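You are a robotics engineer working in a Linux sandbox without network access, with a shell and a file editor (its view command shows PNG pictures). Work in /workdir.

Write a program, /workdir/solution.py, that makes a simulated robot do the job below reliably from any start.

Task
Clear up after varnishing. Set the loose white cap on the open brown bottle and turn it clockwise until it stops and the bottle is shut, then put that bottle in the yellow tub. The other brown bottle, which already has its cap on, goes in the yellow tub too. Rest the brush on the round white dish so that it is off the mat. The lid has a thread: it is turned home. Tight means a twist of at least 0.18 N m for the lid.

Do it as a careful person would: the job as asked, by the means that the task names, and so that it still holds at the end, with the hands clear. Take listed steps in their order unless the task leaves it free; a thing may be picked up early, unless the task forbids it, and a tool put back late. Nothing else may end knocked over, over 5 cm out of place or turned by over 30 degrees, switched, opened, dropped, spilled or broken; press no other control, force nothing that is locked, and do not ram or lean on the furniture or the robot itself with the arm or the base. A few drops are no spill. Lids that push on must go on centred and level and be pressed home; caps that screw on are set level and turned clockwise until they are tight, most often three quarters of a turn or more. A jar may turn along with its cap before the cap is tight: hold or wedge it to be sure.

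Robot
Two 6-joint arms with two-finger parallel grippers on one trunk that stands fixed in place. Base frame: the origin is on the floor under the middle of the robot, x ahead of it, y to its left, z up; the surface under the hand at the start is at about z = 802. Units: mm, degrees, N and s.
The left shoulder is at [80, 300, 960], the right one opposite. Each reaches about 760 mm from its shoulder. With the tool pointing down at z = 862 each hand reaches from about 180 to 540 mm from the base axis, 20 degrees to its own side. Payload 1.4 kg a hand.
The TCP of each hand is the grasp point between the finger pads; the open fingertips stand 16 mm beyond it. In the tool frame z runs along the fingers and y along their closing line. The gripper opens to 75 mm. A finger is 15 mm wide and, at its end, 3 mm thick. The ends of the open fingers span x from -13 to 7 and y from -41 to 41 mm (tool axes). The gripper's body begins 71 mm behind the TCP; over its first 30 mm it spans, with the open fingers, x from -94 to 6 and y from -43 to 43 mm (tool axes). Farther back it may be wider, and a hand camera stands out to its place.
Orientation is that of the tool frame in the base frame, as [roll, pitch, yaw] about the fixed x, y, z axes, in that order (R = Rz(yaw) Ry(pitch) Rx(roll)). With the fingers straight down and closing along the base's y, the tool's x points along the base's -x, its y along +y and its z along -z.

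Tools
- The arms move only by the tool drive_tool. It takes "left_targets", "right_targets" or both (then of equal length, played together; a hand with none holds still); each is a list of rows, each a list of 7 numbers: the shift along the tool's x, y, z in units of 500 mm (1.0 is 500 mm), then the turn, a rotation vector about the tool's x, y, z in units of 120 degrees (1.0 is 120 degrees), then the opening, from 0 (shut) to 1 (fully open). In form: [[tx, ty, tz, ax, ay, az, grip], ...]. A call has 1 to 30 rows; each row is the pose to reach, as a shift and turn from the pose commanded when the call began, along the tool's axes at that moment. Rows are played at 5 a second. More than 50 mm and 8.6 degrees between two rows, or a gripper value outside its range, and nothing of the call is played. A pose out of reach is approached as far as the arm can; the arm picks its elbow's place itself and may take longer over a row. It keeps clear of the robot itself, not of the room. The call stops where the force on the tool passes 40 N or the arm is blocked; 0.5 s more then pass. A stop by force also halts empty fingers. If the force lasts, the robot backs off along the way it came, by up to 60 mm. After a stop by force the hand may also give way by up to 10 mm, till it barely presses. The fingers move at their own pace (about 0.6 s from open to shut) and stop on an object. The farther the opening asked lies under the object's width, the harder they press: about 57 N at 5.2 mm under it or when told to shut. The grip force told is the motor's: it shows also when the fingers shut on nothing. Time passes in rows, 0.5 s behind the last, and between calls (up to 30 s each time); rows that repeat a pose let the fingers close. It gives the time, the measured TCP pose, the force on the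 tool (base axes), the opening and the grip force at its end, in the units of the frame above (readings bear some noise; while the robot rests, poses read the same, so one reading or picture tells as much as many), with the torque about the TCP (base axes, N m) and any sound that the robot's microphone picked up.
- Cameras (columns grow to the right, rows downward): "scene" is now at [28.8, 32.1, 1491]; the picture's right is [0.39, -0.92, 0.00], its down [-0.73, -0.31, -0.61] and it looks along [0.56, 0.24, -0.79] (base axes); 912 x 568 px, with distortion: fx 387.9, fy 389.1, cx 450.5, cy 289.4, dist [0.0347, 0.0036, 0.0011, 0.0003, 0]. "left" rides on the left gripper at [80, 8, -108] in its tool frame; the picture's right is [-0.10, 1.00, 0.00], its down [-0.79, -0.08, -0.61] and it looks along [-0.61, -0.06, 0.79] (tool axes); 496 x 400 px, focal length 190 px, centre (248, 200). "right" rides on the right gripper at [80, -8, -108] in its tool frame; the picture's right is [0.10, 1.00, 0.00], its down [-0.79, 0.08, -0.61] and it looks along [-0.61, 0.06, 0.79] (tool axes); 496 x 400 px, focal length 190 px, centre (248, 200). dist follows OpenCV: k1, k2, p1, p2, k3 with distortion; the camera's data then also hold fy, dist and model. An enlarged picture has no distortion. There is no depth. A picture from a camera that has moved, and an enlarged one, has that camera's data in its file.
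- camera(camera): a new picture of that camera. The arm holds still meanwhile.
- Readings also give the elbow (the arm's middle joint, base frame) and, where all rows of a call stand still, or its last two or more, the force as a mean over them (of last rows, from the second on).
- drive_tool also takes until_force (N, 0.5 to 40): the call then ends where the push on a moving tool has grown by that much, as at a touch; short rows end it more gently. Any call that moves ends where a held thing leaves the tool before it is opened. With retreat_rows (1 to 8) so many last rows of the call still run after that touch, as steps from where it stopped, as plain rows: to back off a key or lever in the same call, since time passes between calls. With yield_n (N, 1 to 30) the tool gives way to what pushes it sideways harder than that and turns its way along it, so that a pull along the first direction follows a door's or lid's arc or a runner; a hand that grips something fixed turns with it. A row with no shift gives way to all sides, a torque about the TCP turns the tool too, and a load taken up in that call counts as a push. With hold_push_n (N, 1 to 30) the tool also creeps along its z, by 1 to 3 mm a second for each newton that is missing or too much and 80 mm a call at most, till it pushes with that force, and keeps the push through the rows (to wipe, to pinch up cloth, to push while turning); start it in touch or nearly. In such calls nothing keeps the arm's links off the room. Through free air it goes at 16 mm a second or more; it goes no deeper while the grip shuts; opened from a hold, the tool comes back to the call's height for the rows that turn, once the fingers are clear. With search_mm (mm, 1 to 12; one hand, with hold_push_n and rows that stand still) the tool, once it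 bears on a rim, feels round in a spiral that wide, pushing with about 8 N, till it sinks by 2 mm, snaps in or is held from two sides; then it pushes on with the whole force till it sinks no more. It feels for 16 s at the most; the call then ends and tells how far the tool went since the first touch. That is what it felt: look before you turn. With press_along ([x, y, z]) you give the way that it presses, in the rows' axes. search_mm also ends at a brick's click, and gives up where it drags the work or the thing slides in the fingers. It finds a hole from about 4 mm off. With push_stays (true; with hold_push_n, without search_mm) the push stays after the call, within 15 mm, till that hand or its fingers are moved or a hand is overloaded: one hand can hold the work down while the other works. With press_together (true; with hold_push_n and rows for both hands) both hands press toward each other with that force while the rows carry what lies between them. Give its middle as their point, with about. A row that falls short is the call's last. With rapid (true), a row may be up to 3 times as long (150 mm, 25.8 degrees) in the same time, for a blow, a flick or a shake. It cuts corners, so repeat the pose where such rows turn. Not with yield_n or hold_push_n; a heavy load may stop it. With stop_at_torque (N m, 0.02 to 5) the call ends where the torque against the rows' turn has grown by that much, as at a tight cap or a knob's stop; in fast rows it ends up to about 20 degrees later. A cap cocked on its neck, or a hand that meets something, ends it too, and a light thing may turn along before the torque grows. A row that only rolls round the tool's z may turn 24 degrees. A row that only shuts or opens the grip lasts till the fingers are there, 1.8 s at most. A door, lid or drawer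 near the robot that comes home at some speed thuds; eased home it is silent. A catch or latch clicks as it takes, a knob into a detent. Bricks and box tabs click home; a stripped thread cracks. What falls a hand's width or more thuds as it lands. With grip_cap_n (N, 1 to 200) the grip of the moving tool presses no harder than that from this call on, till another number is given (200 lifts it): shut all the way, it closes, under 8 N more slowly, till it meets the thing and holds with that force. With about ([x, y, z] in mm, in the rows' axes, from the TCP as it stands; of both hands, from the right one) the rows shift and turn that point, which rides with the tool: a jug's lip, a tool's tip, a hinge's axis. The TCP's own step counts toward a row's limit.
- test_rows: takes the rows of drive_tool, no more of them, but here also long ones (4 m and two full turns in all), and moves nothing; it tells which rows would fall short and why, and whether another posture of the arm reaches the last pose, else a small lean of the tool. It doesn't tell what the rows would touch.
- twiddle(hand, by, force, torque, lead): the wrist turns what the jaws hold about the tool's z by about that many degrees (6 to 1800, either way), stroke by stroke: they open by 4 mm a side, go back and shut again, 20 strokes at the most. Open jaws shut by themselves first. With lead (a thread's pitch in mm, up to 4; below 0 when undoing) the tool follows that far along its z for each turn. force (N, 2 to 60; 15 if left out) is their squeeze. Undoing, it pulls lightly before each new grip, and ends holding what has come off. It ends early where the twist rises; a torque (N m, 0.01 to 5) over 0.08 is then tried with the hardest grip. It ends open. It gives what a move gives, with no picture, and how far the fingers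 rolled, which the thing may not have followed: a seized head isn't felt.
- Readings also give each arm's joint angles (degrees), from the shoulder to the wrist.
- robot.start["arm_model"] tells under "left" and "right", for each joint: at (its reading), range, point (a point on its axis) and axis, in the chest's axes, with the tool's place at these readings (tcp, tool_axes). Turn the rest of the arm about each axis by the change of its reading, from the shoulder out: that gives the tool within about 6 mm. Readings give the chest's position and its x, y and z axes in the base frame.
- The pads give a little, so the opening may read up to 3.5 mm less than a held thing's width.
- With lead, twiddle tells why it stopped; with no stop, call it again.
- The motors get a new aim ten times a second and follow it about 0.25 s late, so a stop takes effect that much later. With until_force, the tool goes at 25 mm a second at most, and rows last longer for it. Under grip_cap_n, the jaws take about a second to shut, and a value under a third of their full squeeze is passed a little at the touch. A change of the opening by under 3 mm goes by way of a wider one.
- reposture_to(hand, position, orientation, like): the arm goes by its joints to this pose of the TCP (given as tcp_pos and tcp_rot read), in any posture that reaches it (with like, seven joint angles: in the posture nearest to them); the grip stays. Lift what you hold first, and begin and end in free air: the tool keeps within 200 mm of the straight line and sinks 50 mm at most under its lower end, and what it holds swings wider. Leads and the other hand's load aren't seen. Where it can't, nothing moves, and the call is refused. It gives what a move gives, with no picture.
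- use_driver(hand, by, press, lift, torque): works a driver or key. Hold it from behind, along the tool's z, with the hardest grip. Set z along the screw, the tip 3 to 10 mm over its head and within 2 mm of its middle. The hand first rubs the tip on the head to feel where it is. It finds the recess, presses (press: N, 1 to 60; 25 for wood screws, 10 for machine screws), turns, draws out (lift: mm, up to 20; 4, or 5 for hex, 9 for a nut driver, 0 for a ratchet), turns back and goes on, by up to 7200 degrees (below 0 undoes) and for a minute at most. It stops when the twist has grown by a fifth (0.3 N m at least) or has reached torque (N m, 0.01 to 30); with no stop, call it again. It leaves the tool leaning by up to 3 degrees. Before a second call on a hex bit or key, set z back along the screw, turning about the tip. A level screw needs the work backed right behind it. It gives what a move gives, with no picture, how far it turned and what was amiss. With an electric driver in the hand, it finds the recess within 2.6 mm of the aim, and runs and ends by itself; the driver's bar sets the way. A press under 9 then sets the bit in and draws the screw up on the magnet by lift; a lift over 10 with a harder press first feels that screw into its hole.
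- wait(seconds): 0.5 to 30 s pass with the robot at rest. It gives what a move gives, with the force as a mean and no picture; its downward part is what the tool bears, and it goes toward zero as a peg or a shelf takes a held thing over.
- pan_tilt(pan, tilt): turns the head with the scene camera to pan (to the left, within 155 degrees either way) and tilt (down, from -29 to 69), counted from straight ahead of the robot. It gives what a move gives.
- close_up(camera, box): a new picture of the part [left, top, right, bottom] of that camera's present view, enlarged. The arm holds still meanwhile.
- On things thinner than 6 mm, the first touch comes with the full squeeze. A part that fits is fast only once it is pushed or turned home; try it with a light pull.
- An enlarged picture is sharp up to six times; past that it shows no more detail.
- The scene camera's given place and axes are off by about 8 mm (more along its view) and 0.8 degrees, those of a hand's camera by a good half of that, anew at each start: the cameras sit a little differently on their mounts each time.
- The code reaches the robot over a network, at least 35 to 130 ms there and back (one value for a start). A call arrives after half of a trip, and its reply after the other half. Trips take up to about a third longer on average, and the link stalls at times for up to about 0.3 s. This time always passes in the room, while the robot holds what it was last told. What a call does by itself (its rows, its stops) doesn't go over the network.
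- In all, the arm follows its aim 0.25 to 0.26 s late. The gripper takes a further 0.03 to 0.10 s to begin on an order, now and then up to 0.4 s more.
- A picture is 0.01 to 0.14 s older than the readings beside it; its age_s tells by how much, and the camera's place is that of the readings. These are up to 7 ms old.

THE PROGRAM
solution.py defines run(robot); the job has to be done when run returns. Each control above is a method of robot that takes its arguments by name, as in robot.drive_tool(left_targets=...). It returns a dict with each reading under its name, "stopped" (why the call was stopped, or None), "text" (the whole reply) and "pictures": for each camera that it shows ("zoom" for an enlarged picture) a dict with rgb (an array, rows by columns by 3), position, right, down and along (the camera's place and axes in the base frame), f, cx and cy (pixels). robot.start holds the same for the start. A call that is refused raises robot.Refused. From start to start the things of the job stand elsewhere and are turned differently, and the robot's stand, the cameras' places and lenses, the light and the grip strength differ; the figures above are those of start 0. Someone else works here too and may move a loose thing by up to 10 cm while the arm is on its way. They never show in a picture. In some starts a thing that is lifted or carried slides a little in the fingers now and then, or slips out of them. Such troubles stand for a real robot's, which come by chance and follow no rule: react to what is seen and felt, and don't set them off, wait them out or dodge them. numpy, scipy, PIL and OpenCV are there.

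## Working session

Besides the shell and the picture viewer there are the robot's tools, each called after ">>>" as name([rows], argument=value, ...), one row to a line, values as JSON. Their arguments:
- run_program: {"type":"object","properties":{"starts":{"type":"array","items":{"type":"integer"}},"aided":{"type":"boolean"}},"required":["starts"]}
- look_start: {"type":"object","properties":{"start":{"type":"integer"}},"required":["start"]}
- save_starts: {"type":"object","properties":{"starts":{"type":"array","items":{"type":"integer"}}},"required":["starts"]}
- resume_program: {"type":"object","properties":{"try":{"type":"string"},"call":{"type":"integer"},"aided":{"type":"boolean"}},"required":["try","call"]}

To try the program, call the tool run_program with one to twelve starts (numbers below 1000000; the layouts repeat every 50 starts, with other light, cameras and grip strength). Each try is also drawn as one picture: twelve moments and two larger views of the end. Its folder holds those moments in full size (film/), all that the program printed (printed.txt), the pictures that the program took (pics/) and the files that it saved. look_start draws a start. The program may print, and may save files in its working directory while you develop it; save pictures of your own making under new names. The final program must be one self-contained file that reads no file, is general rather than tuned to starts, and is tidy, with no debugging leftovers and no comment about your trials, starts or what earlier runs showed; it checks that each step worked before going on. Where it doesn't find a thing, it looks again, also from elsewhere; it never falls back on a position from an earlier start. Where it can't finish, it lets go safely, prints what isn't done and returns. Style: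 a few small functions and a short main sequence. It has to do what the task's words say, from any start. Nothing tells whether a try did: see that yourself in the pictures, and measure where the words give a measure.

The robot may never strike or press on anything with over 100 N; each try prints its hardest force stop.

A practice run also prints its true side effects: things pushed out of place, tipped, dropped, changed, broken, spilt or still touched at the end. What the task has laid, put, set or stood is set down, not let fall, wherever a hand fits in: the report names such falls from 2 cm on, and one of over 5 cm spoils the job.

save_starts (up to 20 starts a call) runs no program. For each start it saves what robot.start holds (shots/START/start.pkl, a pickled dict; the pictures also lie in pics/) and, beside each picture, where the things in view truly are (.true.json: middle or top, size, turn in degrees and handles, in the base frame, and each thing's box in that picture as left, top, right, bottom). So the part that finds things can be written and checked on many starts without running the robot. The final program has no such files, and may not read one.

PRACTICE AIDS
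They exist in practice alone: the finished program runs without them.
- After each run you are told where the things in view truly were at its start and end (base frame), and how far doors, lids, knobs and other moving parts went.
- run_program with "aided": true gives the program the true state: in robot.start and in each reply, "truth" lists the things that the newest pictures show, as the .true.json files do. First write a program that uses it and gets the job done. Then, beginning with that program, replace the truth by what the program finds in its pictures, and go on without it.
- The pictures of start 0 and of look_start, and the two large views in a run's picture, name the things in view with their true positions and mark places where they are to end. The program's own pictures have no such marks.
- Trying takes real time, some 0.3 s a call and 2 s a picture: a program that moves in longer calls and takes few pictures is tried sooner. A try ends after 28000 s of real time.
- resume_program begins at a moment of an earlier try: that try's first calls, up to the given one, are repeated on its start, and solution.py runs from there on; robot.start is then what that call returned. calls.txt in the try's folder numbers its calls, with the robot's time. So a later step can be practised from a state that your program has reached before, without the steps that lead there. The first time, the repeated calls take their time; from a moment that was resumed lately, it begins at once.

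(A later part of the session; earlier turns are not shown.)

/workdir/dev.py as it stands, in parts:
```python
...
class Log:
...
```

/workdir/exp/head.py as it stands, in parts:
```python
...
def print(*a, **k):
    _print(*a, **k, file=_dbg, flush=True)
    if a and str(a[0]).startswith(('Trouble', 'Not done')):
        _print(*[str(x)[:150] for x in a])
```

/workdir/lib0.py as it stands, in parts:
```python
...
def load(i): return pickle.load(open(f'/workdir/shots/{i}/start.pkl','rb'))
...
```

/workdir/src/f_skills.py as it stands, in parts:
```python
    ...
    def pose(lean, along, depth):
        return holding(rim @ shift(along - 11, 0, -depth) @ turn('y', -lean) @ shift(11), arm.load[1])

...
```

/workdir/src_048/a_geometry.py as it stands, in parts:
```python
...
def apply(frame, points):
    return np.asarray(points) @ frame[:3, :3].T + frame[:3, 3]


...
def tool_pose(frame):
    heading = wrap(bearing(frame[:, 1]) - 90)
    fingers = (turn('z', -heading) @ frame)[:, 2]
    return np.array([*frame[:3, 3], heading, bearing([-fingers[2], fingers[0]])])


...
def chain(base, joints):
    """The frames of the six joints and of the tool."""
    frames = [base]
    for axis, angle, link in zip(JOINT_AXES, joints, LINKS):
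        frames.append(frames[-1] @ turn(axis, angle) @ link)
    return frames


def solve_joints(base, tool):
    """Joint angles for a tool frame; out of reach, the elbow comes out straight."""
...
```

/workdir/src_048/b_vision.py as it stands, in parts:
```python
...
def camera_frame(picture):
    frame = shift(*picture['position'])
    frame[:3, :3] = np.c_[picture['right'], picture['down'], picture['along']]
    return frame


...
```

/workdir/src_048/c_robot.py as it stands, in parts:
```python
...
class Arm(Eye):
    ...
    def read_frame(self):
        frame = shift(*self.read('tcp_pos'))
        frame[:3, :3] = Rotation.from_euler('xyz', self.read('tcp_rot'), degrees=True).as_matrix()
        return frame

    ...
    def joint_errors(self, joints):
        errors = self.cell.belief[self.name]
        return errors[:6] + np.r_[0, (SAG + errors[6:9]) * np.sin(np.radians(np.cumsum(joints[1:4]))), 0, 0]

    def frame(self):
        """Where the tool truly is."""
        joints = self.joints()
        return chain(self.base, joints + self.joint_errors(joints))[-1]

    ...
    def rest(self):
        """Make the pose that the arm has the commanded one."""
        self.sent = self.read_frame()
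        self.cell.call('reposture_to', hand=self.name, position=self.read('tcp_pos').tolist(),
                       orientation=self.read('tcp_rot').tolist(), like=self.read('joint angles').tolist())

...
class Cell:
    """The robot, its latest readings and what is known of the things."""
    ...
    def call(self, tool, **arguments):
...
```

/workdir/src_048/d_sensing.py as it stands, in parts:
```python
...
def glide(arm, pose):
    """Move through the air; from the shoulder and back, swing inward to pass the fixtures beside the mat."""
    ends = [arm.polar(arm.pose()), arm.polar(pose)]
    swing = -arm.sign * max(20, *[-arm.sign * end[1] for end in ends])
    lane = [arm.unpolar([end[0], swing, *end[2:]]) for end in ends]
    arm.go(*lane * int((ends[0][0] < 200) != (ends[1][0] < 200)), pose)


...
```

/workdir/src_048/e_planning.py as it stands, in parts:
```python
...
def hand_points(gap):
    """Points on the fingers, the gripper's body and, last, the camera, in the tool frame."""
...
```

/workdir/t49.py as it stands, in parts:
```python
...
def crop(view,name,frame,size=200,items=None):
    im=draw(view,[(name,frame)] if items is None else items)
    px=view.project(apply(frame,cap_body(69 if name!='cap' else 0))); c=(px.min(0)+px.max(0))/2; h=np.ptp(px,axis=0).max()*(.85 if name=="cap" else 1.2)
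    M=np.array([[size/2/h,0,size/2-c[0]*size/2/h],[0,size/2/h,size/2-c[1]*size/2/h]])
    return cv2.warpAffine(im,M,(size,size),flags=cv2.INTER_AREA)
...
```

>>> run_program(starts=[200,201,202,203,205,206,207,208,209,210,211,212])

```text
start 200: the program ran to its end; ended at 414 s after 250 calls; force stops 0; side effects: none; picture: runs/052_start200/film.png
truly, at the start (base frame, mm): varnish bottle middle [390.0, 131.0, 839.0], turned 77.0 degrees; yellow parts tub middle [634.0, 196.0, 829.0], turned 53.0 degrees; varnish bottle middle [410.0, 244.0, 835.0], turned -90.0 degrees; glue brush middle [384.0, 379.0, 808.0], turned 50.0 degrees; glue dish middle [592.0, 465.0, 816.0], turned 127.0 degrees; lid middle [410.0, 244.0, 867.0], turned -90.0 degrees; lid middle [530.0, 4.0, 807.0], turned -90.0 degrees; taped riser block middle [602.0, 662.0, 881.0], turned -90.0 degrees
truly, at the end (base frame, mm): varnish bottle middle [601.0, 175.0, 843.0], turned 57.0 degrees; yellow parts tub middle [634.0, 196.0, 829.0], turned 53.0 degrees; varnish bottle middle [634.0, 233.0, 839.0], turned -156.0 degrees; glue brush middle [579.0, 455.0, 835.0], turned 42.0 degrees; glue dish middle [592.0, 465.0, 816.0], turned 127.0 degrees; long spacer block middle [570.0, -436.0, 825.0], turned -90.0 degrees

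start 201: the program ran to its end; ended at 666 s after 381 calls; force stops 0; side effects: none; picture: runs/052_start201/film.png
truly, at the start (base frame, mm): varnish bottle middle [527.0, -55.0, 839.0], turned 125.0 degrees; yellow parts tub middle [789.0, 136.0, 829.0], turned -114.0 degrees; varnish bottle middle [550.0, 30.0, 835.0], turned -90.0 degrees; glue brush middle [476.0, 218.0, 808.0], turned 56.0 degrees; glue dish middle [681.0, 307.0, 816.0], turned 152.0 degrees; long spacer block middle [620.0, -486.0, 825.0], turned -90.0 degrees; lid middle [670.0, -210.0, 807.0], turned -90.0 degrees; lid middle [550.0, 30.0, 867.0], turned -90.0 degrees; taped riser block middle [652.0, 612.0, 881.0], turned -90.0 degrees
truly, at the end (base frame, mm): varnish bottle middle [742.0, 115.0, 843.0], turned -134.0 degrees; yellow parts tub middle [775.0, 139.0, 829.0], turned -120.0 degrees; varnish bottle middle [773.0, 172.0, 839.0], turned -75.0 degrees; glue brush middle [661.0, 303.0, 835.0], turned 14.0 degrees; glue dish middle [681.0, 307.0, 816.0], turned 152.0 degrees
Trouble: the open bottle is not to be seen

start 202: the program ran to its end; ended at 409 s after 248 calls; force stops 0; side effects: none; picture: runs/052_start202/film.png
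truly, at the start (base frame, mm): varnish bottle middle [457.0, -110.0, 839.0], turned -72.0 degrees; yellow parts tub middle [728.0, 36.0, 829.0], turned 86.0 degrees; varnish bottle middle [460.0, 86.0, 835.0], turned -90.0 degrees; glue brush middle [437.0, 229.0, 808.0], turned -69.0 degrees; glue dish middle [624.0, 237.0, 816.0], turned -108.0 degrees; lid middle [460.0, 86.0, 867.0], turned -90.0 degrees; lid middle [580.0, -154.0, 807.0], turned -90.0 degrees; long spacer block middle [620.0, -486.0, 825.0], turned -90.0 degrees; taped riser block middle [652.0, 612.0, 881.0], turned -90.0 degrees
truly, at the end (base frame, mm): varnish bottle middle [707.0, 4.0, 843.0], turned -82.0 degrees; yellow parts tub middle [728.0, 36.0, 829.0], turned 86.0 degrees; varnish bottle middle [705.0, 73.0, 839.0], turned -123.0 degrees; glue brush middle [614.0, 237.0, 835.0], turned -1.0 degrees; glue dish middle [624.0, 237.0, 816.0], turned -108.0 degrees

start 203: the program ran to its end; ended at 442 s after 266 calls; force stops 0; side effects: none; picture: runs/052_start203/film.png
truly, at the start (base frame, mm): varnish bottle middle [485.0, -122.0, 839.0], turned 95.0 degrees; yellow parts tub middle [703.0, 24.0, 829.0], turned -68.0 degrees; varnish bottle middle [491.0, -20.0, 835.0], turned -90.0 degrees; glue brush middle [503.0, 110.0, 808.0], turned 120.0 degrees; glue dish middle [714.0, 217.0, 816.0], turned -67.0 degrees; lid middle [611.0, -260.0, 807.0], turned -90.0 degrees; lid middle [491.0, -20.0, 867.0], turned -90.0 degrees; long spacer block middle [720.0, -536.0, 825.0], turned -90.0 degrees; taped riser block middle [752.0, 562.0, 881.0], turned -90.0 degrees
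truly, at the end (base frame, mm): varnish bottle middle [696.0, -10.0, 843.0], turned 97.0 degrees; yellow parts tub middle [703.0, 24.0, 829.0], turned -68.0 degrees; varnish bottle middle [701.0, 60.0, 839.0], turned -83.0 degrees; glue brush middle [729.0, 217.0, 835.0], turned 180.0 degrees; glue dish middle [714.0, 217.0, 816.0], turned -67.0 degrees

start 205: the program ran to its end; ended at 421 s after 253 calls; force stops 0; side effects: none; picture: runs/052_start205/film.png
truly, at the start (base frame, mm): varnish bottle middle [326.0, -129.0, 839.0], turned -63.0 degrees; yellow parts tub middle [523.0, 69.0, 829.0], turned -88.0 degrees; varnish bottle middle [352.0, 30.0, 835.0], turned -90.0 degrees; glue brush middle [376.0, 226.0, 808.0], turned -137.0 degrees; glue dish middle [576.0, 272.0, 816.0], turned -140.0 degrees; lid middle [472.0, -210.0, 807.0], turned -90.0 degrees; long spacer block middle [570.0, -486.0, 825.0], turned -90.0 degrees; lid middle [352.0, 30.0, 867.0], turned -90.0 degrees; taped riser block middle [602.0, 612.0, 881.0], turned -90.0 degrees; short stop block middle [585.0, 688.0, 980.0], turned -110.0 degrees
truly, at the end (base frame, mm): varnish bottle middle [503.0, 34.0, 843.0], turned -70.0 degrees; yellow parts tub middle [523.0, 69.0, 829.0], turned -88.0 degrees; varnish bottle middle [533.0, 106.0, 839.0], turned -74.0 degrees; glue brush middle [586.0, 273.0, 835.0], turned -179.0 degrees; glue dish middle [576.0, 272.0, 816.0], turned -139.0 degrees; long spacer block middle [570.0, -486.0, 825.0], turned -90.0 degrees; lid middle [503.0, 34.0, 879.0], turned 38.0 degrees

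start 206: the program ran to its end; ended at 433 s after 253 calls; force stops 0; side effects: none; picture: runs/052_start206/film.png
truly, at the start (base frame, mm): varnish bottle middle [537.0, -171.0, 839.0], turned 17.0 degrees; yellow parts tub middle [639.0, -25.0, 829.0], turned 82.0 degrees; varnish bottle middle [460.0, -49.0, 835.0], turned -90.0 degrees; glue brush middle [491.0, 121.0, 808.0], turned -30.0 degrees; glue dish middle [649.0, 232.0, 816.0], turned 131.0 degrees; lid middle [580.0, -289.0, 807.0], turned -90.0 degrees; lid middle [460.0, -49.0, 867.0], turned -90.0 degrees; long spacer block middle [620.0, -486.0, 825.0], turned -90.0 degrees; taped riser block middle [652.0, 612.0, 881.0], turned -90.0 degrees
truly, at the end (base frame, mm): varnish bottle middle [640.0, -62.0, 843.0], turned 7.0 degrees; yellow parts tub middle [639.0, -25.0, 829.0], turned 82.0 degrees; varnish bottle middle [625.0, 11.0, 839.0], turned -68.0 degrees; glue brush middle [631.0, 231.0, 835.0], turned -1.0 degrees; glue dish middle [649.0, 232.0, 816.0], turned 131.0 degrees

start 207: the program ran to its end; ended at 415 s after 248 calls; force stops 0; side effects: none; picture: runs/052_start207/film.png
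truly, at the start (base frame, mm): varnish bottle middle [448.0, -33.0, 839.0], turned 72.0 degrees; yellow parts tub middle [657.0, 57.0, 829.0], turned 9.0 degrees; varnish bottle middle [449.0, 30.0, 835.0], turned -90.0 degrees; glue brush middle [355.0, 203.0, 808.0], turned -111.0 degrees; glue dish middle [697.0, 232.0, 816.0], turned -149.0 degrees; lid middle [569.0, -210.0, 807.0], turned -90.0 degrees; long spacer block middle [570.0, -486.0, 825.0], turned -90.0 degrees; lid middle [449.0, 30.0, 867.0], turned -90.0 degrees; taped riser block middle [602.0, 612.0, 881.0], turned -90.0 degrees; short stop block middle [585.0, 688.0, 980.0], turned -110.0 degrees
truly, at the end (base frame, mm): varnish bottle middle [624.0, 35.0, 843.0], turned 59.0 degrees; yellow parts tub middle [657.0, 57.0, 829.0], turned 8.0 degrees; varnish bottle middle [680.0, 79.0, 839.0], turned -52.0 degrees; glue brush middle [685.0, 233.0, 835.0], turned -1.0 degrees; glue dish middle [697.0, 232.0, 816.0], turned -149.0 degrees; long spacer block middle [570.0, -486.0, 825.0], turned -90.0 degrees

start 208: the program ran to its end; ended at 427 s after 264 calls; force stops 0; side effects: none; picture: runs/052_start208/film.png
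truly, at the start (base frame, mm): varnish bottle middle [457.0, -69.0, 839.0], turned 42.0 degrees; yellow parts tub middle [649.0, 39.0, 829.0], turned 148.0 degrees; varnish bottle middle [410.0, 114.0, 835.0], turned -90.0 degrees; glue brush middle [400.0, 346.0, 808.0], turned -84.0 degrees; glue dish middle [636.0, 366.0, 816.0], turned 121.0 degrees; lid middle [410.0, 114.0, 867.0], turned -90.0 degrees; lid middle [530.0, -126.0, 807.0], turned -90.0 degrees; long spacer block middle [570.0, -536.0, 825.0], turned -90.0 degrees; taped riser block middle [602.0, 562.0, 881.0], turned -90.0 degrees; short stop block middle [585.0, 638.0, 980.0], turned -110.0 degrees
truly, at the end (base frame, mm): varnish bottle middle [608.0, 41.0, 843.0], turned 16.0 degrees; yellow parts tub middle [649.0, 39.0, 829.0], turned 147.0 degrees; varnish bottle middle [666.0, -3.0, 839.0], turned -92.0 degrees; glue brush middle [624.0, 363.0, 835.0], turned 15.0 degrees; glue dish middle [636.0, 366.0, 816.0], turned 121.0 degrees; long spacer block middle [570.0, -536.0, 825.0], turned -90.0 degrees

start 209: the program ran to its end; ended at 449 s after 300 calls; force stops 0; side effects: none; picture: runs/052_start209/film.png
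truly, at the start (base frame, mm): varnish bottle middle [445.0, -148.0, 839.0], turned -42.0 degrees; yellow parts tub middle [673.0, -70.0, 829.0], turned 149.0 degrees; varnish bottle middle [479.0, -20.0, 835.0], turned -90.0 degrees; glue brush middle [419.0, 175.0, 808.0], turned -21.0 degrees; glue dish middle [618.0, 250.0, 816.0], turned 22.0 degrees; lid middle [599.0, -260.0, 807.0], turned -90.0 degrees; lid middle [479.0, -20.0, 867.0], turned -90.0 degrees; long spacer block middle [570.0, -536.0, 825.0], turned -90.0 degrees; taped riser block middle [602.0, 562.0, 881.0], turned -90.0 degrees; short stop block middle [585.0, 638.0, 980.0], turned -110.0 degrees
truly, at the end (base frame, mm): varnish bottle middle [650.0, -43.0, 843.0], turned -44.0 degrees; yellow parts tub middle [673.0, -70.0, 829.0], turned 149.0 degrees; varnish bottle middle [691.0, -101.0, 839.0], turned -120.0 degrees; glue brush middle [606.0, 251.0, 835.0], turned 1.0 degrees; glue dish middle [618.0, 250.0, 816.0], turned 22.0 degrees; long spacer block middle [570.0, -536.0, 825.0], turned -90.0 degrees
Trouble: the left arm did not get there: stopped in row 10 (left hand): the held thing left the tool; the commanded pose is now the measured one

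start 210: the program ran to its end; ended at 428 s after 256 calls; force stops 0; side effects: none; picture: runs/052_start210/film.png
truly, at the start (base frame, mm): varnish bottle middle [442.0, -196.0, 839.0], turned -106.0 degrees; yellow parts tub middle [600.0, 37.0, 829.0], turned 74.0 degrees; varnish bottle middle [410.0, 25.0, 835.0], turned -90.0 degrees; glue brush middle [384.0, 201.0, 808.0], turned -1.0 degrees; glue dish middle [638.0, 200.0, 816.0], turned 171.0 degrees; lid middle [530.0, -215.0, 807.0], turned -90.0 degrees; lid middle [410.0, 25.0, 867.0], turned -90.0 degrees; long spacer block middle [570.0, -536.0, 825.0], turned -90.0 degrees; taped riser block middle [602.0, 562.0, 881.0], turned -90.0 degrees
truly, at the end (base frame, mm): varnish bottle middle [571.0, 4.0, 843.0], turned -110.0 degrees; yellow parts tub middle [600.0, 37.0, 829.0], turned 74.0 degrees; varnish bottle middle [616.0, 64.0, 839.0], turned -49.0 degrees; glue brush middle [620.0, 203.0, 835.0], turned -14.0 degrees; glue dish middle [638.0, 200.0, 816.0], turned 171.0 degrees; long spacer block middle [570.0, -536.0, 825.0], turned -90.0 degrees

start 211: the program ran to its end; ended at 433 s after 274 calls; force stops 0; side effects: none; picture: runs/052_start211/film.png
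truly, at the start (base frame, mm): varnish bottle middle [449.0, -213.0, 839.0], turned 173.0 degrees; yellow parts tub middle [714.0, -24.0, 829.0], turned -81.0 degrees; varnish bottle middle [510.0, 22.0, 835.0], turned -90.0 degrees; glue brush middle [470.0, 239.0, 808.0], turned 9.0 degrees; glue dish middle [621.0, 292.0, 816.0], turned 159.0 degrees; lid middle [630.0, -218.0, 807.0], turned -90.0 degrees; long spacer block middle [670.0, -386.0, 825.0], turned -90.0 degrees; lid middle [510.0, 22.0, 867.0], turned -90.0 degrees
truly, at the end (base frame, mm): varnish bottle middle [698.0, -59.0, 843.0], turned -161.0 degrees; yellow parts tub middle [714.0, -24.0, 829.0], turned -81.0 degrees; varnish bottle middle [692.0, 8.0, 839.0], turned -80.0 degrees; glue brush middle [606.0, 291.0, 835.0], turned 14.0 degrees; glue dish middle [621.0, 292.0, 816.0], turned 159.0 degrees

start 212: the program ran to its end; ended at 407 s after 248 calls; force stops 0; side effects: none; picture: runs/052_start212/film.png
truly, at the start (base frame, mm): varnish bottle middle [520.0, -136.0, 839.0], turned -159.0 degrees; yellow parts tub middle [630.0, 62.0, 829.0], turned 17.0 degrees; varnish bottle middle [460.0, -3.0, 835.0], turned -90.0 degrees; glue brush middle [382.0, 96.0, 808.0], turned -83.0 degrees; glue dish middle [654.0, 214.0, 816.0], turned 131.0 degrees; lid middle [580.0, -243.0, 807.0], turned -90.0 degrees; long spacer block middle [620.0, -486.0, 825.0], turned -90.0 degrees; lid middle [460.0, -3.0, 867.0], turned -90.0 degrees; taped riser block middle [652.0, 612.0, 881.0], turned -90.0 degrees
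truly, at the end (base frame, mm): varnish bottle middle [597.0, 37.0, 843.0], turned -129.0 degrees; yellow parts tub middle [630.0, 62.0, 829.0], turned 17.0 degrees; varnish bottle middle [649.0, 87.0, 839.0], turned -73.0 degrees; glue brush middle [636.0, 221.0, 835.0], turned -14.0 degrees; glue dish middle [654.0, 214.0, 816.0], turned 131.0 degrees
```

View /workdir/runs/052_start201/film.png

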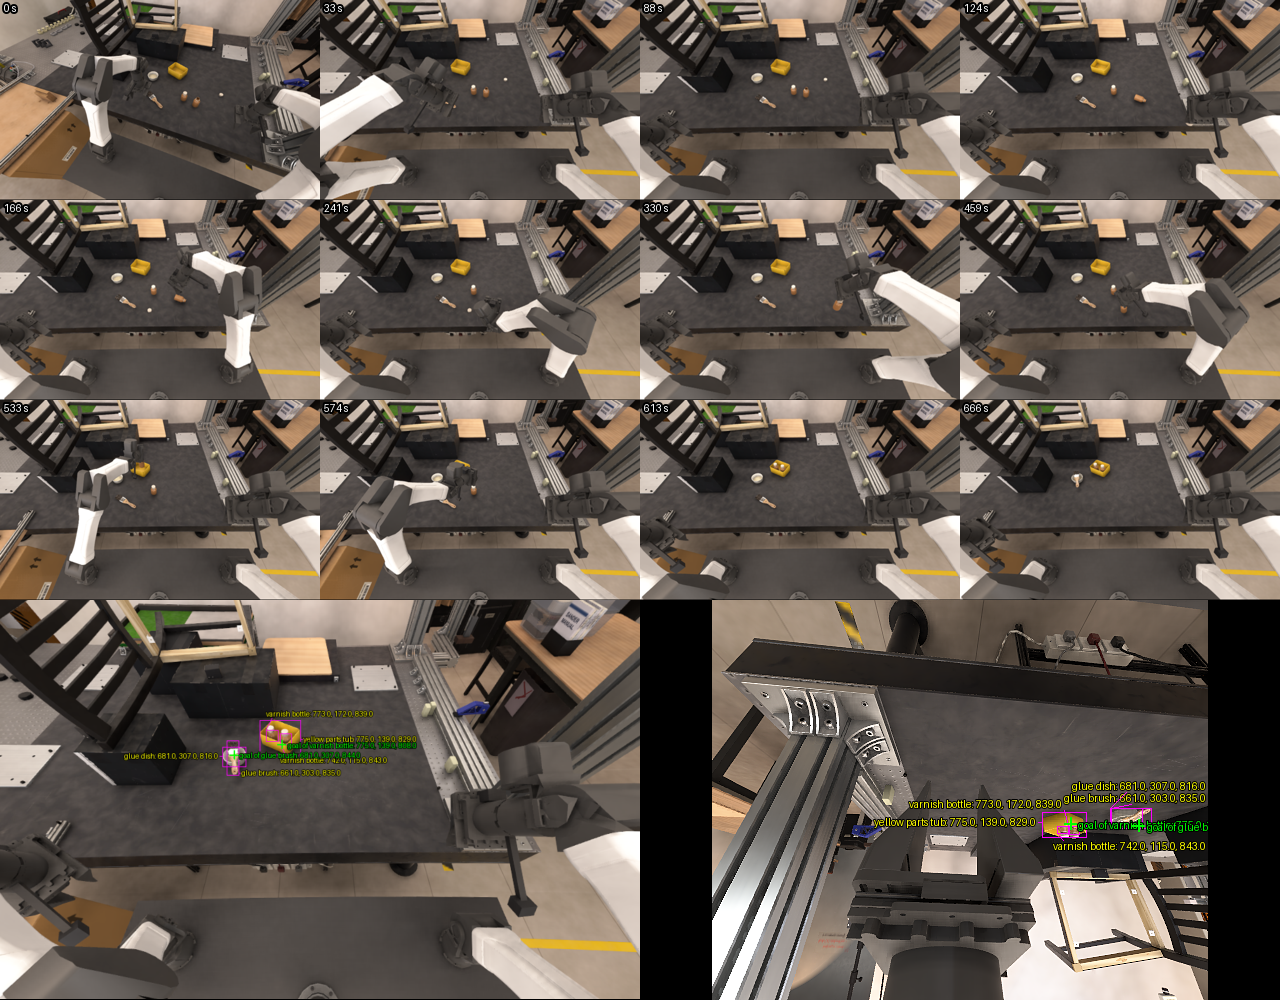

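```bash
cd /workdir && md5sum solution.py runs/052_start201/solution.py && ls runs/052_start201/pics | head -150 | tr '\n' ' ' && sed -n 55,140p runs/052_start201/calls.txt | tr '\n' ';'
```

```text
af7c294d1c29c570c11b6c075d85e212  solution.py
af7c294d1c29c570c11b6c075d85e212  runs/052_start201/solution.py
000_left.json 000_left.png 000_right.json 000_right.png 000_scene.json 000_scene.png 012_scene.json 012_scene.png 013_zoom.json 013_zoom.png 014_zoom.json 014_zoom.png 015_zoom.json 015_zoom.png 016_zoom.json 016_zoom.png 017_zoom.json 017_zoom.png 018_zoom.json 018_zoom.png 019_zoom.json 019_zoom.png 023_zoom.json 023_zoom.png 026_left.json 026_left.png 028_left.json 028_left.png 031_left.json 031_left.png 033_left.json 033_left.png 039_zoom.json 039_zoom.png 041_right.json 041_right.png 044_right.json 044_right.png 047_right.json 047_right.png 049_right.json 049_right.png 052_scene.json 052_scene.png 053_scene.json 053_scene.png 054_zoom.json 054_zoom.png 055_zoom.json 055_zoom.png 056_zoom.json 056_zoom.png 057_zoom.json 057_zoom.png 058_zoom.json 058_zoom.png 059_zoom.json 059_zoom.png 064_right.json 064_right.png 065_zoom.json 065_zoom.png 068_right.json 068_right.png 069_zoom.json 069_zoom.png 079_right.json 079_right.png 080_scene.json 080_scene.png 082_scene.json 082_scene.png 083_right.json 083_right.png 084_scene.json 084_scene.png 085_zoom.json 085_zoom.png 086_zoom.json 086_zoom.png 087_zoom.json 087_zoom.png 088_zoom.json 088_zoom.png 089_zoom.json 089_zoom.png 104_scene.json 104_scene.png 105_zoom.json 105_zoom.png 106_zoom.json 106_zoom.png 107_zoom.json 107_zoom.png 108_zoom.json 108_zoom.png 109_zoom.json 109_zoom.png 110_zoom.json 110_zoom.png 114_right.json 114_right.png 115_zoom.json 115_zoom.png 117_right.json 117_right.png 118_zoom.json 118_zoom.png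 139_right.json 139_right.png 140_zoom.json 140_zoom.png 142_right.json 142_right.png 143_zoom.json 143_zoom.png 159_scene.json 159_scene.png 160_zoom.json 160_zoom.png 161_zoom.json 161_zoom.png 162_zoom.json 162_zoom.png 163_zoom.json 163_zoom.png 164_zoom.json 164_zoom.png 165_zoom.json 165_zoom.png 169_right.json 169_right.png 170_zoom.json 170_zoom.png 173_right.json 173_right.png 174_zoom.json 174_zoom.png 181_right.json 181_right.png 182_zoom.json 182_zoom.png 184_right.json 184_right.png 185_zoom.json 185_zoom.png 188_right.json 188_right.png 189_zoom.json 189_zoom.png 55 102.7 s camera;56 102.9 s close_up;57 105.0 s drive_tool;58 105.8 s drive_tool;59 107.2 s drive_tool;60 108.6 s drive_tool;61 111.5 s drive_tool;62 112.9 s drive_tool;63 117.1 s drive_tool;64 117.2 s camera;65 117.5 s camera;66 123.4 s drive_tool;67 123.5 s camera;68 123.9 s camera;69 124.1 s camera;70 124.3 s close_up;71 124.6 s close_up;72 124.8 s close_up;73 125.1 s close_up;74 126.2 s close_up;75 130.5 s drive_tool;76 134.1 s drive_tool;77 136.9 s drive_tool;78 138.6 s drive_tool;79 140.4 s drive_tool;80 141.6 s drive_tool;81 144.6 s drive_tool;82 145.8 s drive_tool;83 149.7 s drive_tool;84 153.5 s drive_tool;85 154.5 s drive_tool;86 154.6 s camera;87 154.8 s close_up;88 155.0 s close_up;89 155.3 s close_up;90 155.6 s close_up;91 155.9 s close_up;92 156.3 s close_up;93 161.4 s drive_tool;94 166.0 s drive_tool;95 166.1 s camera;96 166.3 s close_up;97 168.6 s drive_tool;98 168.7 s camera;99 168.9 s close_up;100 170.8 s drive_tool;101 172.3 s drive_tool;102 173.5 s drive_tool;103 176.4 s drive_tool;104 181.8 s drive_tool;105 186.0 s drive_tool;106 188.8 s drive_tool;107 190.6 s drive_tool;108 191.4 s drive_tool;109 192.2 s drive_tool;110 194.1 s drive_tool;111 195.3 s drive_tool;112 197.9 s drive_tool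;113 199.4 s drive_tool;114 205.2 s drive_tool;115 211.0 s drive_tool;116 211.1 s camera;117 211.3 s close_up;118 213.8 s drive_tool;119 213.9 s camera;120 214.0 s close_up;121 216.3 s drive_tool;122 217.5 s drive_tool;123 218.9 s drive_tool;124 221.8 s drive_tool;125 227.7 s drive_tool;126 233.0 s drive_tool;127 235.8 s drive_tool;128 237.6 s drive_tool;129 239.4 s drive_tool;130 240.6 s drive_tool;131 243.2 s drive_tool;132 246.9 s drive_tool;133 250.5 s drive_tool;134 250.6 s camera;135 250.8 s close_up;136 251.1 s close_up;137 251.3 s close_up;138 251.6 s close_up;139 251.9 s close_up;140 252.2 s close_up;
```

```bash
cd /workdir && python3 - <<'E'
from PIL import Image
import json
d='runs/052_start201/pics/'
ims=[Image.open(d+n+'.png').convert('RGB') for n in ('068_right','079_right','080_scene','082_scene')]
W=Image.new('RGB',(1400,900))
W.paste(ims[0].resize((620,500)),(0,0)); W.paste(ims[1].resize((620,500)),(700,0))
W.paste(ims[2].crop((350,120,700,320)).resize((700,400)),(0,500)); W.paste(ims[3].crop((350,120,700,320)).resize((700,400)),(700,500))
W.save('/tmp/v201.png')
for n in ('068_right','079_right','080_scene'):
    j=json.load(open(d+n+'.json')); print(n,{k:j[k] for k in j if k in('position','along','age_s')})
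E
ls runs/052_start201/film
```

```text
068_right {'position': [544.0, -251.8, 860.2], 'along': [0.9421, 0.2922, -0.1645], 'age_s': 0.042}
079_right {'position': [499.7, -191.8, 933.7], 'along': [0.2172, 0.963, -0.1596], 'age_s': 0.047}
080_scene {'position': [30.8, -0.1, 1485.6], 'along': [0.5581, -0.0003, -0.8298], 'age_s': 0.031}
00_0s.png
01_33s.png
02_88s.png
03_124s.png
04_166s.png
05_241s.png
06_330s.png
07_459s.png
08_533s.png
09_574s.png
10_613s.png
11_666s.png
```

View /tmp/v201.png

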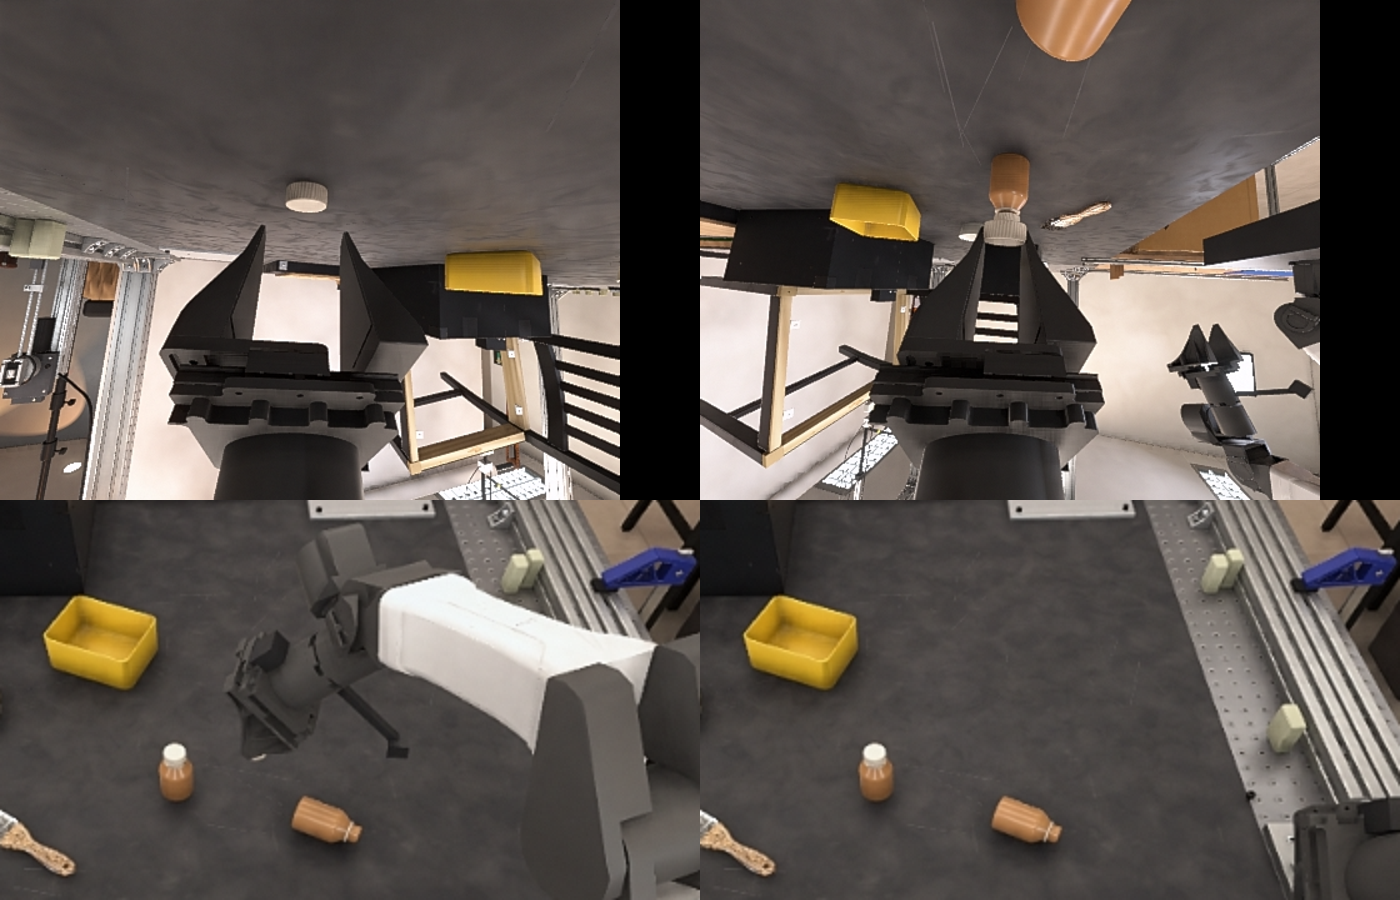

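```bash
cd /workdir && cp solution.py final_af7c.py && ls -t exp | head -12 && ls -t runs | sed -n 1,3p && for f in $(ls -t exp | head -5); do echo "== $f"; head -50 exp/$f; done; cat build.sh
```

```text
e_room.py
e_replay2.py
e_res.py
e_replay.py
head.py
e_lev.py
e_hook.py
e_fall.py
e_sync.py
e8.py
e7.py
e6.py
052_start201
052_start209
052_start211
== e_room.py
_see_to, _n = see_to, []
def see_to(cell, name):
    if not _n:
        _n.append(1)
        cell.setbacks = 1
    _see_to(cell, name)
== e_replay2.py
def run(robot):
    robot = dev.Log(robot)
    cell = Cell(robot)
    arm = cell.arms[1]
    def tell(r):
        pts = apply(arm.frame(), hand_points(75))
        print(r.get('clock'), arm.pose(), 'lowest', pts[:, 2].min().round(), arm.read('wrist_force'), [(t['centre'], t['tilt'], t['yaw']) for t in r.get('truth', []) if t['name'] == 'varnish bottle' and t['size'][2] > 70], [l for l in r['text'].split('\n') if 'heard' in l or 'sound' in l])
    tell(robot.start)
    arm.rest()
    send = arm.send
    def slow(frames):
        for k in range(0, len(frames), 2):
            send(frames[k:k + 2])
            tell(cell.now)
    arm.send = slow
    park(arm)
    tell(cell.call('camera', camera='scene'))
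== e_res.py
def get_ready(cell):
    load_state(cell, '/workdir/runs/037_start109/stock0.pkl')
    L = dev.readlog('/workdir/runs/037_start109')
    tag = L[61][4]
    arm = cell.arms[0]
    arm.load = tag['arms']['right'][1]
    arm.opening = 0.0
    cell.things.pop('cap')
    arm.rest()
    print(arm.load, arm.pose())
    see_to(cell, 'cap')
== e_replay.py
def run(robot):
    L = dev.readlog('/workdir/runs/037_start109')
    robot = dev.Log(robot)
    cell = Cell(robot)
    load_state(cell, '/workdir/runs/037_start109/stock0.pkl')
    arm = cell.arms[0]
    rows = np.array(L[50][2]['right_targets'])
    frames = [np.eye(4)] + [nudge(r[:6] * np.repeat([500, 120], 3)) for r in rows]
    for a, b in zip(frames, frames[1:]):
        r = cell.call('drive_tool', right_targets=[[*(as_change(inv(a) @ b) / np.repeat([500, 120], 3)).tolist(), rows[0][6]]])
        print(r['clock'], arm.pose(), [(t['centre'], t['tilt'], t['yaw']) for t in r['truth'] if t['name'] == 'varnish bottle' and t['size'][2] > 70], [l for l in r['text'].split('\n') if 'heard' in l])
== head.py
import sys, pickle, time
sys.path.insert(0, '/workdir')
import dev
np.set_printoptions(precision=2, suppress=True, linewidth=220)


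def save_state(cell, name):
    pickle.dump((cell.belief.__dict__, dict(cell.things), (cell.ground, cell.tight, cell.right_limit), [(a.sent, a.opening, a.load) for a in cell.arms]), open(name + '.pkl', 'wb'))
    print('STATE', name, 'after call', cell.robot.n)


def load_state(cell, path):
    b, cell.things, (cell.ground, cell.tight, cell.right_limit), arms = pickle.load(open(path, 'rb'))
    cell.belief.__dict__.update(b)
    cell.things = Things(cell.things)
    for a, x in zip(cell.arms, arms):
        a.sent, a.opening, a.load = x


def show(arm, tag=''):
    q = arm.joints()
    print(f"{tag:10s} t{arm.cell.now['clock']:.1f} pose", arm.pose(), 'lag', solve_joints(arm.base, arm.sent) - q, 'F', arm.read('wrist_force'), 'M', arm.read('wrist_torque'),
          'gap', arm.read('finger_gap'), arm.cell.now['stopped'] or '', [l for l in arm.cell.now['text'].split('\n') if not l.startswith(('left', 'right', 'chest', 'head', 'clock'))] or '')


def truth(cell, camera='scene', box=None):
    r = cell.call('close_up', camera=camera, box=box) if box else cell.call('camera', camera=camera)
    for t in r.get('truth', []):
        if t['name'] in ('lid', 'varnish bottle'):
            print('    ', t['name'], t['size'], t['centre'], 'yaw', t['yaw'], 'tilt', t['tilt'], t['foot_top_z'], {k: v for k, v in t.items() if k not in ('name', 'size', 'centre', 'yaw', 'tilt', 'foot_top_z', 'box')} or '')
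    return r


_print, _dbg = print, open('dbg.txt', 'w')


def print(*a, **k):
    _print(*a, **k, file=_dbg, flush=True)
    if a and str(a[0]).startswith(('Trouble', 'Not done')):
        _print(*[str(x)[:150] for x in a])
#!/bin/bash
# build.sh [dev tail file]
cd /workdir
python3 - "$@" <<'P'
import glob,sys
parts=[open(f).read().rstrip('\n') for f in sorted(glob.glob('src/*.py'))]
parts+=[open(f).read().rstrip('\n') for f in sys.argv[1:]]
open('solution.py','w').write('\n\n\n'.join(parts)+'\n')
P
python3 -c "import ast;ast.parse(open('/workdir/solution.py').read())" && wc -l solution.py
```

```bash
cd /workdir && cat > exp/e_replay3.py <<'E'
def run(robot):
    import json
    robot = dev.Log(robot)
    cell = Cell(robot)
    arm = cell.arms[0]
    arm.opening = 0.0
    def tell(r):
        pts = apply(arm.frame(), hand_points(26))
        bottle = [t for t in r.get('truth', []) if t['name'] == 'varnish bottle' and t['size'][2] > 70]
        near = [norm(pts - t['centre'], axis=1).min().round() for t in bottle]
        print(r.get('clock'), arm.pose(), 'lowest', pts[:, 2].min().round(), 'to bottle middle', near, [(t['centre'], t['tilt']) for t in bottle], [l for l in r['text'].split('\n') if 'heard' in l or 'sound' in l])
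    tell(cell.call('camera', camera='scene'))
    here = cell.call('camera', camera='right')['pictures']['right']
    mount = inv(arm.read_frame()) @ camera_frame(here)
    end = camera_frame(json.load(open('/workdir/runs/052_start201/pics/079_right.json'))) @ inv(mount)
    joints = solve_joints(arm.base, end)
    goal = tool_pose(chain(arm.base, joints + arm.joint_errors(joints))[-1])
    print('goal', goal)
    cell.call('camera', camera='scene')
    arm.rest()
    send = arm.send
    def slow(frames):
        for k in range(len(frames)):
            send(frames[k:k + 1])
            tell(cell.now)
    arm.send = slow
    glide(arm, goal)
    tell(cell.call('camera', camera='scene'))
E
./build.sh exp/head.py exp/e_replay3.py
```

```text
1640 solution.py
```

>>> resume_program(try="052_start201", call=62, aided=true)

```text
start 201: the program ran to its end; ended at 129 s after 23 calls; force stops 0; side effects: varnish/cap is still touched; picture: runs/053_start201/film.png
truly, at the start (base frame, mm): varnish bottle middle [527.0, -55.0, 839.0], turned 125.0 degrees; yellow parts tub middle [789.0, 136.0, 829.0], turned -114.0 degrees; varnish bottle middle [550.0, 30.0, 835.0], turned -90.0 degrees; glue brush middle [476.0, 218.0, 808.0], turned 56.0 degrees; glue dish middle [681.0, 307.0, 816.0], turned 152.0 degrees; long spacer block middle [620.0, -486.0, 825.0], turned -90.0 degrees; lid middle [670.0, -210.0, 807.0], turned -90.0 degrees; lid middle [550.0, 30.0, 867.0], turned -90.0 degrees; taped riser block middle [652.0, 612.0, 881.0], turned -90.0 degrees
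truly, at the end (base frame, mm): varnish bottle middle [482.0, -148.0, 821.0], turned 153.0 degrees; yellow parts tub middle [789.0, 136.0, 829.0], turned -114.0 degrees; varnish bottle middle [550.0, 30.0, 835.0], turned -90.0 degrees; glue brush middle [476.0, 218.0, 808.0], turned 56.0 degrees; glue dish middle [681.0, 307.0, 816.0], turned 152.0 degrees; lid middle [527.0, -62.0, 899.0], turned -30.0 degrees; lid middle [550.0, 30.0, 867.0], turned -90.0 degrees
```

```bash
cd /workdir && cp final_af7c.py solution.py && md5sum solution.py && cat runs/053_start201/dbg.txt | cut -c1-220
```

```text
af7c294d1c29c570c11b6c075d85e212  solution.py
None [ 664.59 -211.45  902.77   13.73   40.83] lowest 885.0 to bottle middle [np.float64(131.0)] [([482.0, -148.0, 821.0], 90)] []
goal [526.25 -63.77 906.82  73.32  42.58]
114.9 [ 664.89 -211.55  902.77   13.73   40.83] lowest 885.0 to bottle middle [np.float64(131.0)] [([482.0, -148.0, 821.0], 90)] []
115.7 [ 664.79 -210.76  902.96   13.83   40.93] lowest 886.0 to bottle middle [np.float64(131.0)] [([482.0, -148.0, 821.0], 90)] []
116.5 [ 660.22 -207.99  894.63   15.09   40.21] lowest 877.0 to bottle middle [np.float64(125.0)] [([482.0, -148.0, 821.0], 90)] []
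117.3 [ 656.91 -200.65  897.4    17.36   40.49] lowest 881.0 to bottle middle [np.float64(124.0)] [([482.0, -148.0, 821.0], 90)] []
118.2 [ 648.56 -192.4   898.03   20.6    40.4 ] lowest 881.0 to bottle middle [np.float64(122.0)] [([482.0, -148.0, 821.0], 90)] []
119.0 [ 641.25 -177.98  900.71   25.07   41.01] lowest 884.0 to bottle middle [np.float64(119.0)] [([482.0, -148.0, 821.0], 90)] []
119.8 [ 628.82 -162.56  899.3    30.57   40.94] lowest 883.0 to bottle middle [np.float64(115.0)] [([482.0, -148.0, 821.0], 90)] []
120.6 [ 616.14 -146.15  902.25   36.44   41.18] lowest 886.0 to bottle middle [np.float64(114.0)] [([482.0, -148.0, 821.0], 90)] []
121.4 [ 600.75 -130.13  902.35   42.93   41.43] lowest 886.0 to bottle middle [np.float64(112.0)] [([482.0, -148.0, 821.0], 90)] []
122.2 [ 586.49 -115.21  903.37   49.26   41.69] lowest 887.0 to bottle middle [np.float64(110.0)] [([482.0, -148.0, 821.0], 90)] []
123.0 [ 573.44 -100.68  903.38   55.23   41.96] lowest 887.0 to bottle middle [np.float64(108.0)] [([482.0, -148.0, 821.0], 90)] []
123.9 [558.51 -90.73 904.24  60.36  41.82] lowest 888.0 to bottle middle [np.float64(108.0)] [([482.0, -148.0, 821.0], 90)] []
124.7 [545.08 -80.88 902.98  65.13  41.68] lowest 886.0 to bottle middle [np.float64(107.0)] [([482.0, -148.0, 821.0], 90)] []
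125.5 [538.53 -72.92 903.14  68.66  42.12] lowest 887.0 to bottle middle [np.float64(104.0)] [([482.0, -148.0, 821.0], 90)] []
126.3 [531.86 -69.04 902.6   70.79  42.34] lowest 886.0 to bottle middle [np.float64(103.0)] [([482.0, -148.0, 821.0], 90)] []
127.1 [526.4  -67.14 901.79  72.5   41.97] lowest 885.0 to bottle middle [np.float64(103.0)] [([482.0, -148.0, 821.0], 90)] []
127.9 [525.61 -65.05 902.48  72.96  42.07] lowest 886.0 to bottle middle [np.float64(103.0)] [([482.0, -148.0, 821.0], 90)] []
128.8 [523.52 -64.95 903.11  73.36  41.98] lowest 886.0 to bottle middle [np.float64(104.0)] [([482.0, -148.0, 821.0], 90)] []
None [523.52 -64.95 903.11  73.36  41.98] lowest 886.0 to bottle middle [np.float64(104.0)] [([482.0, -148.0, 821.0], 90)] []
```

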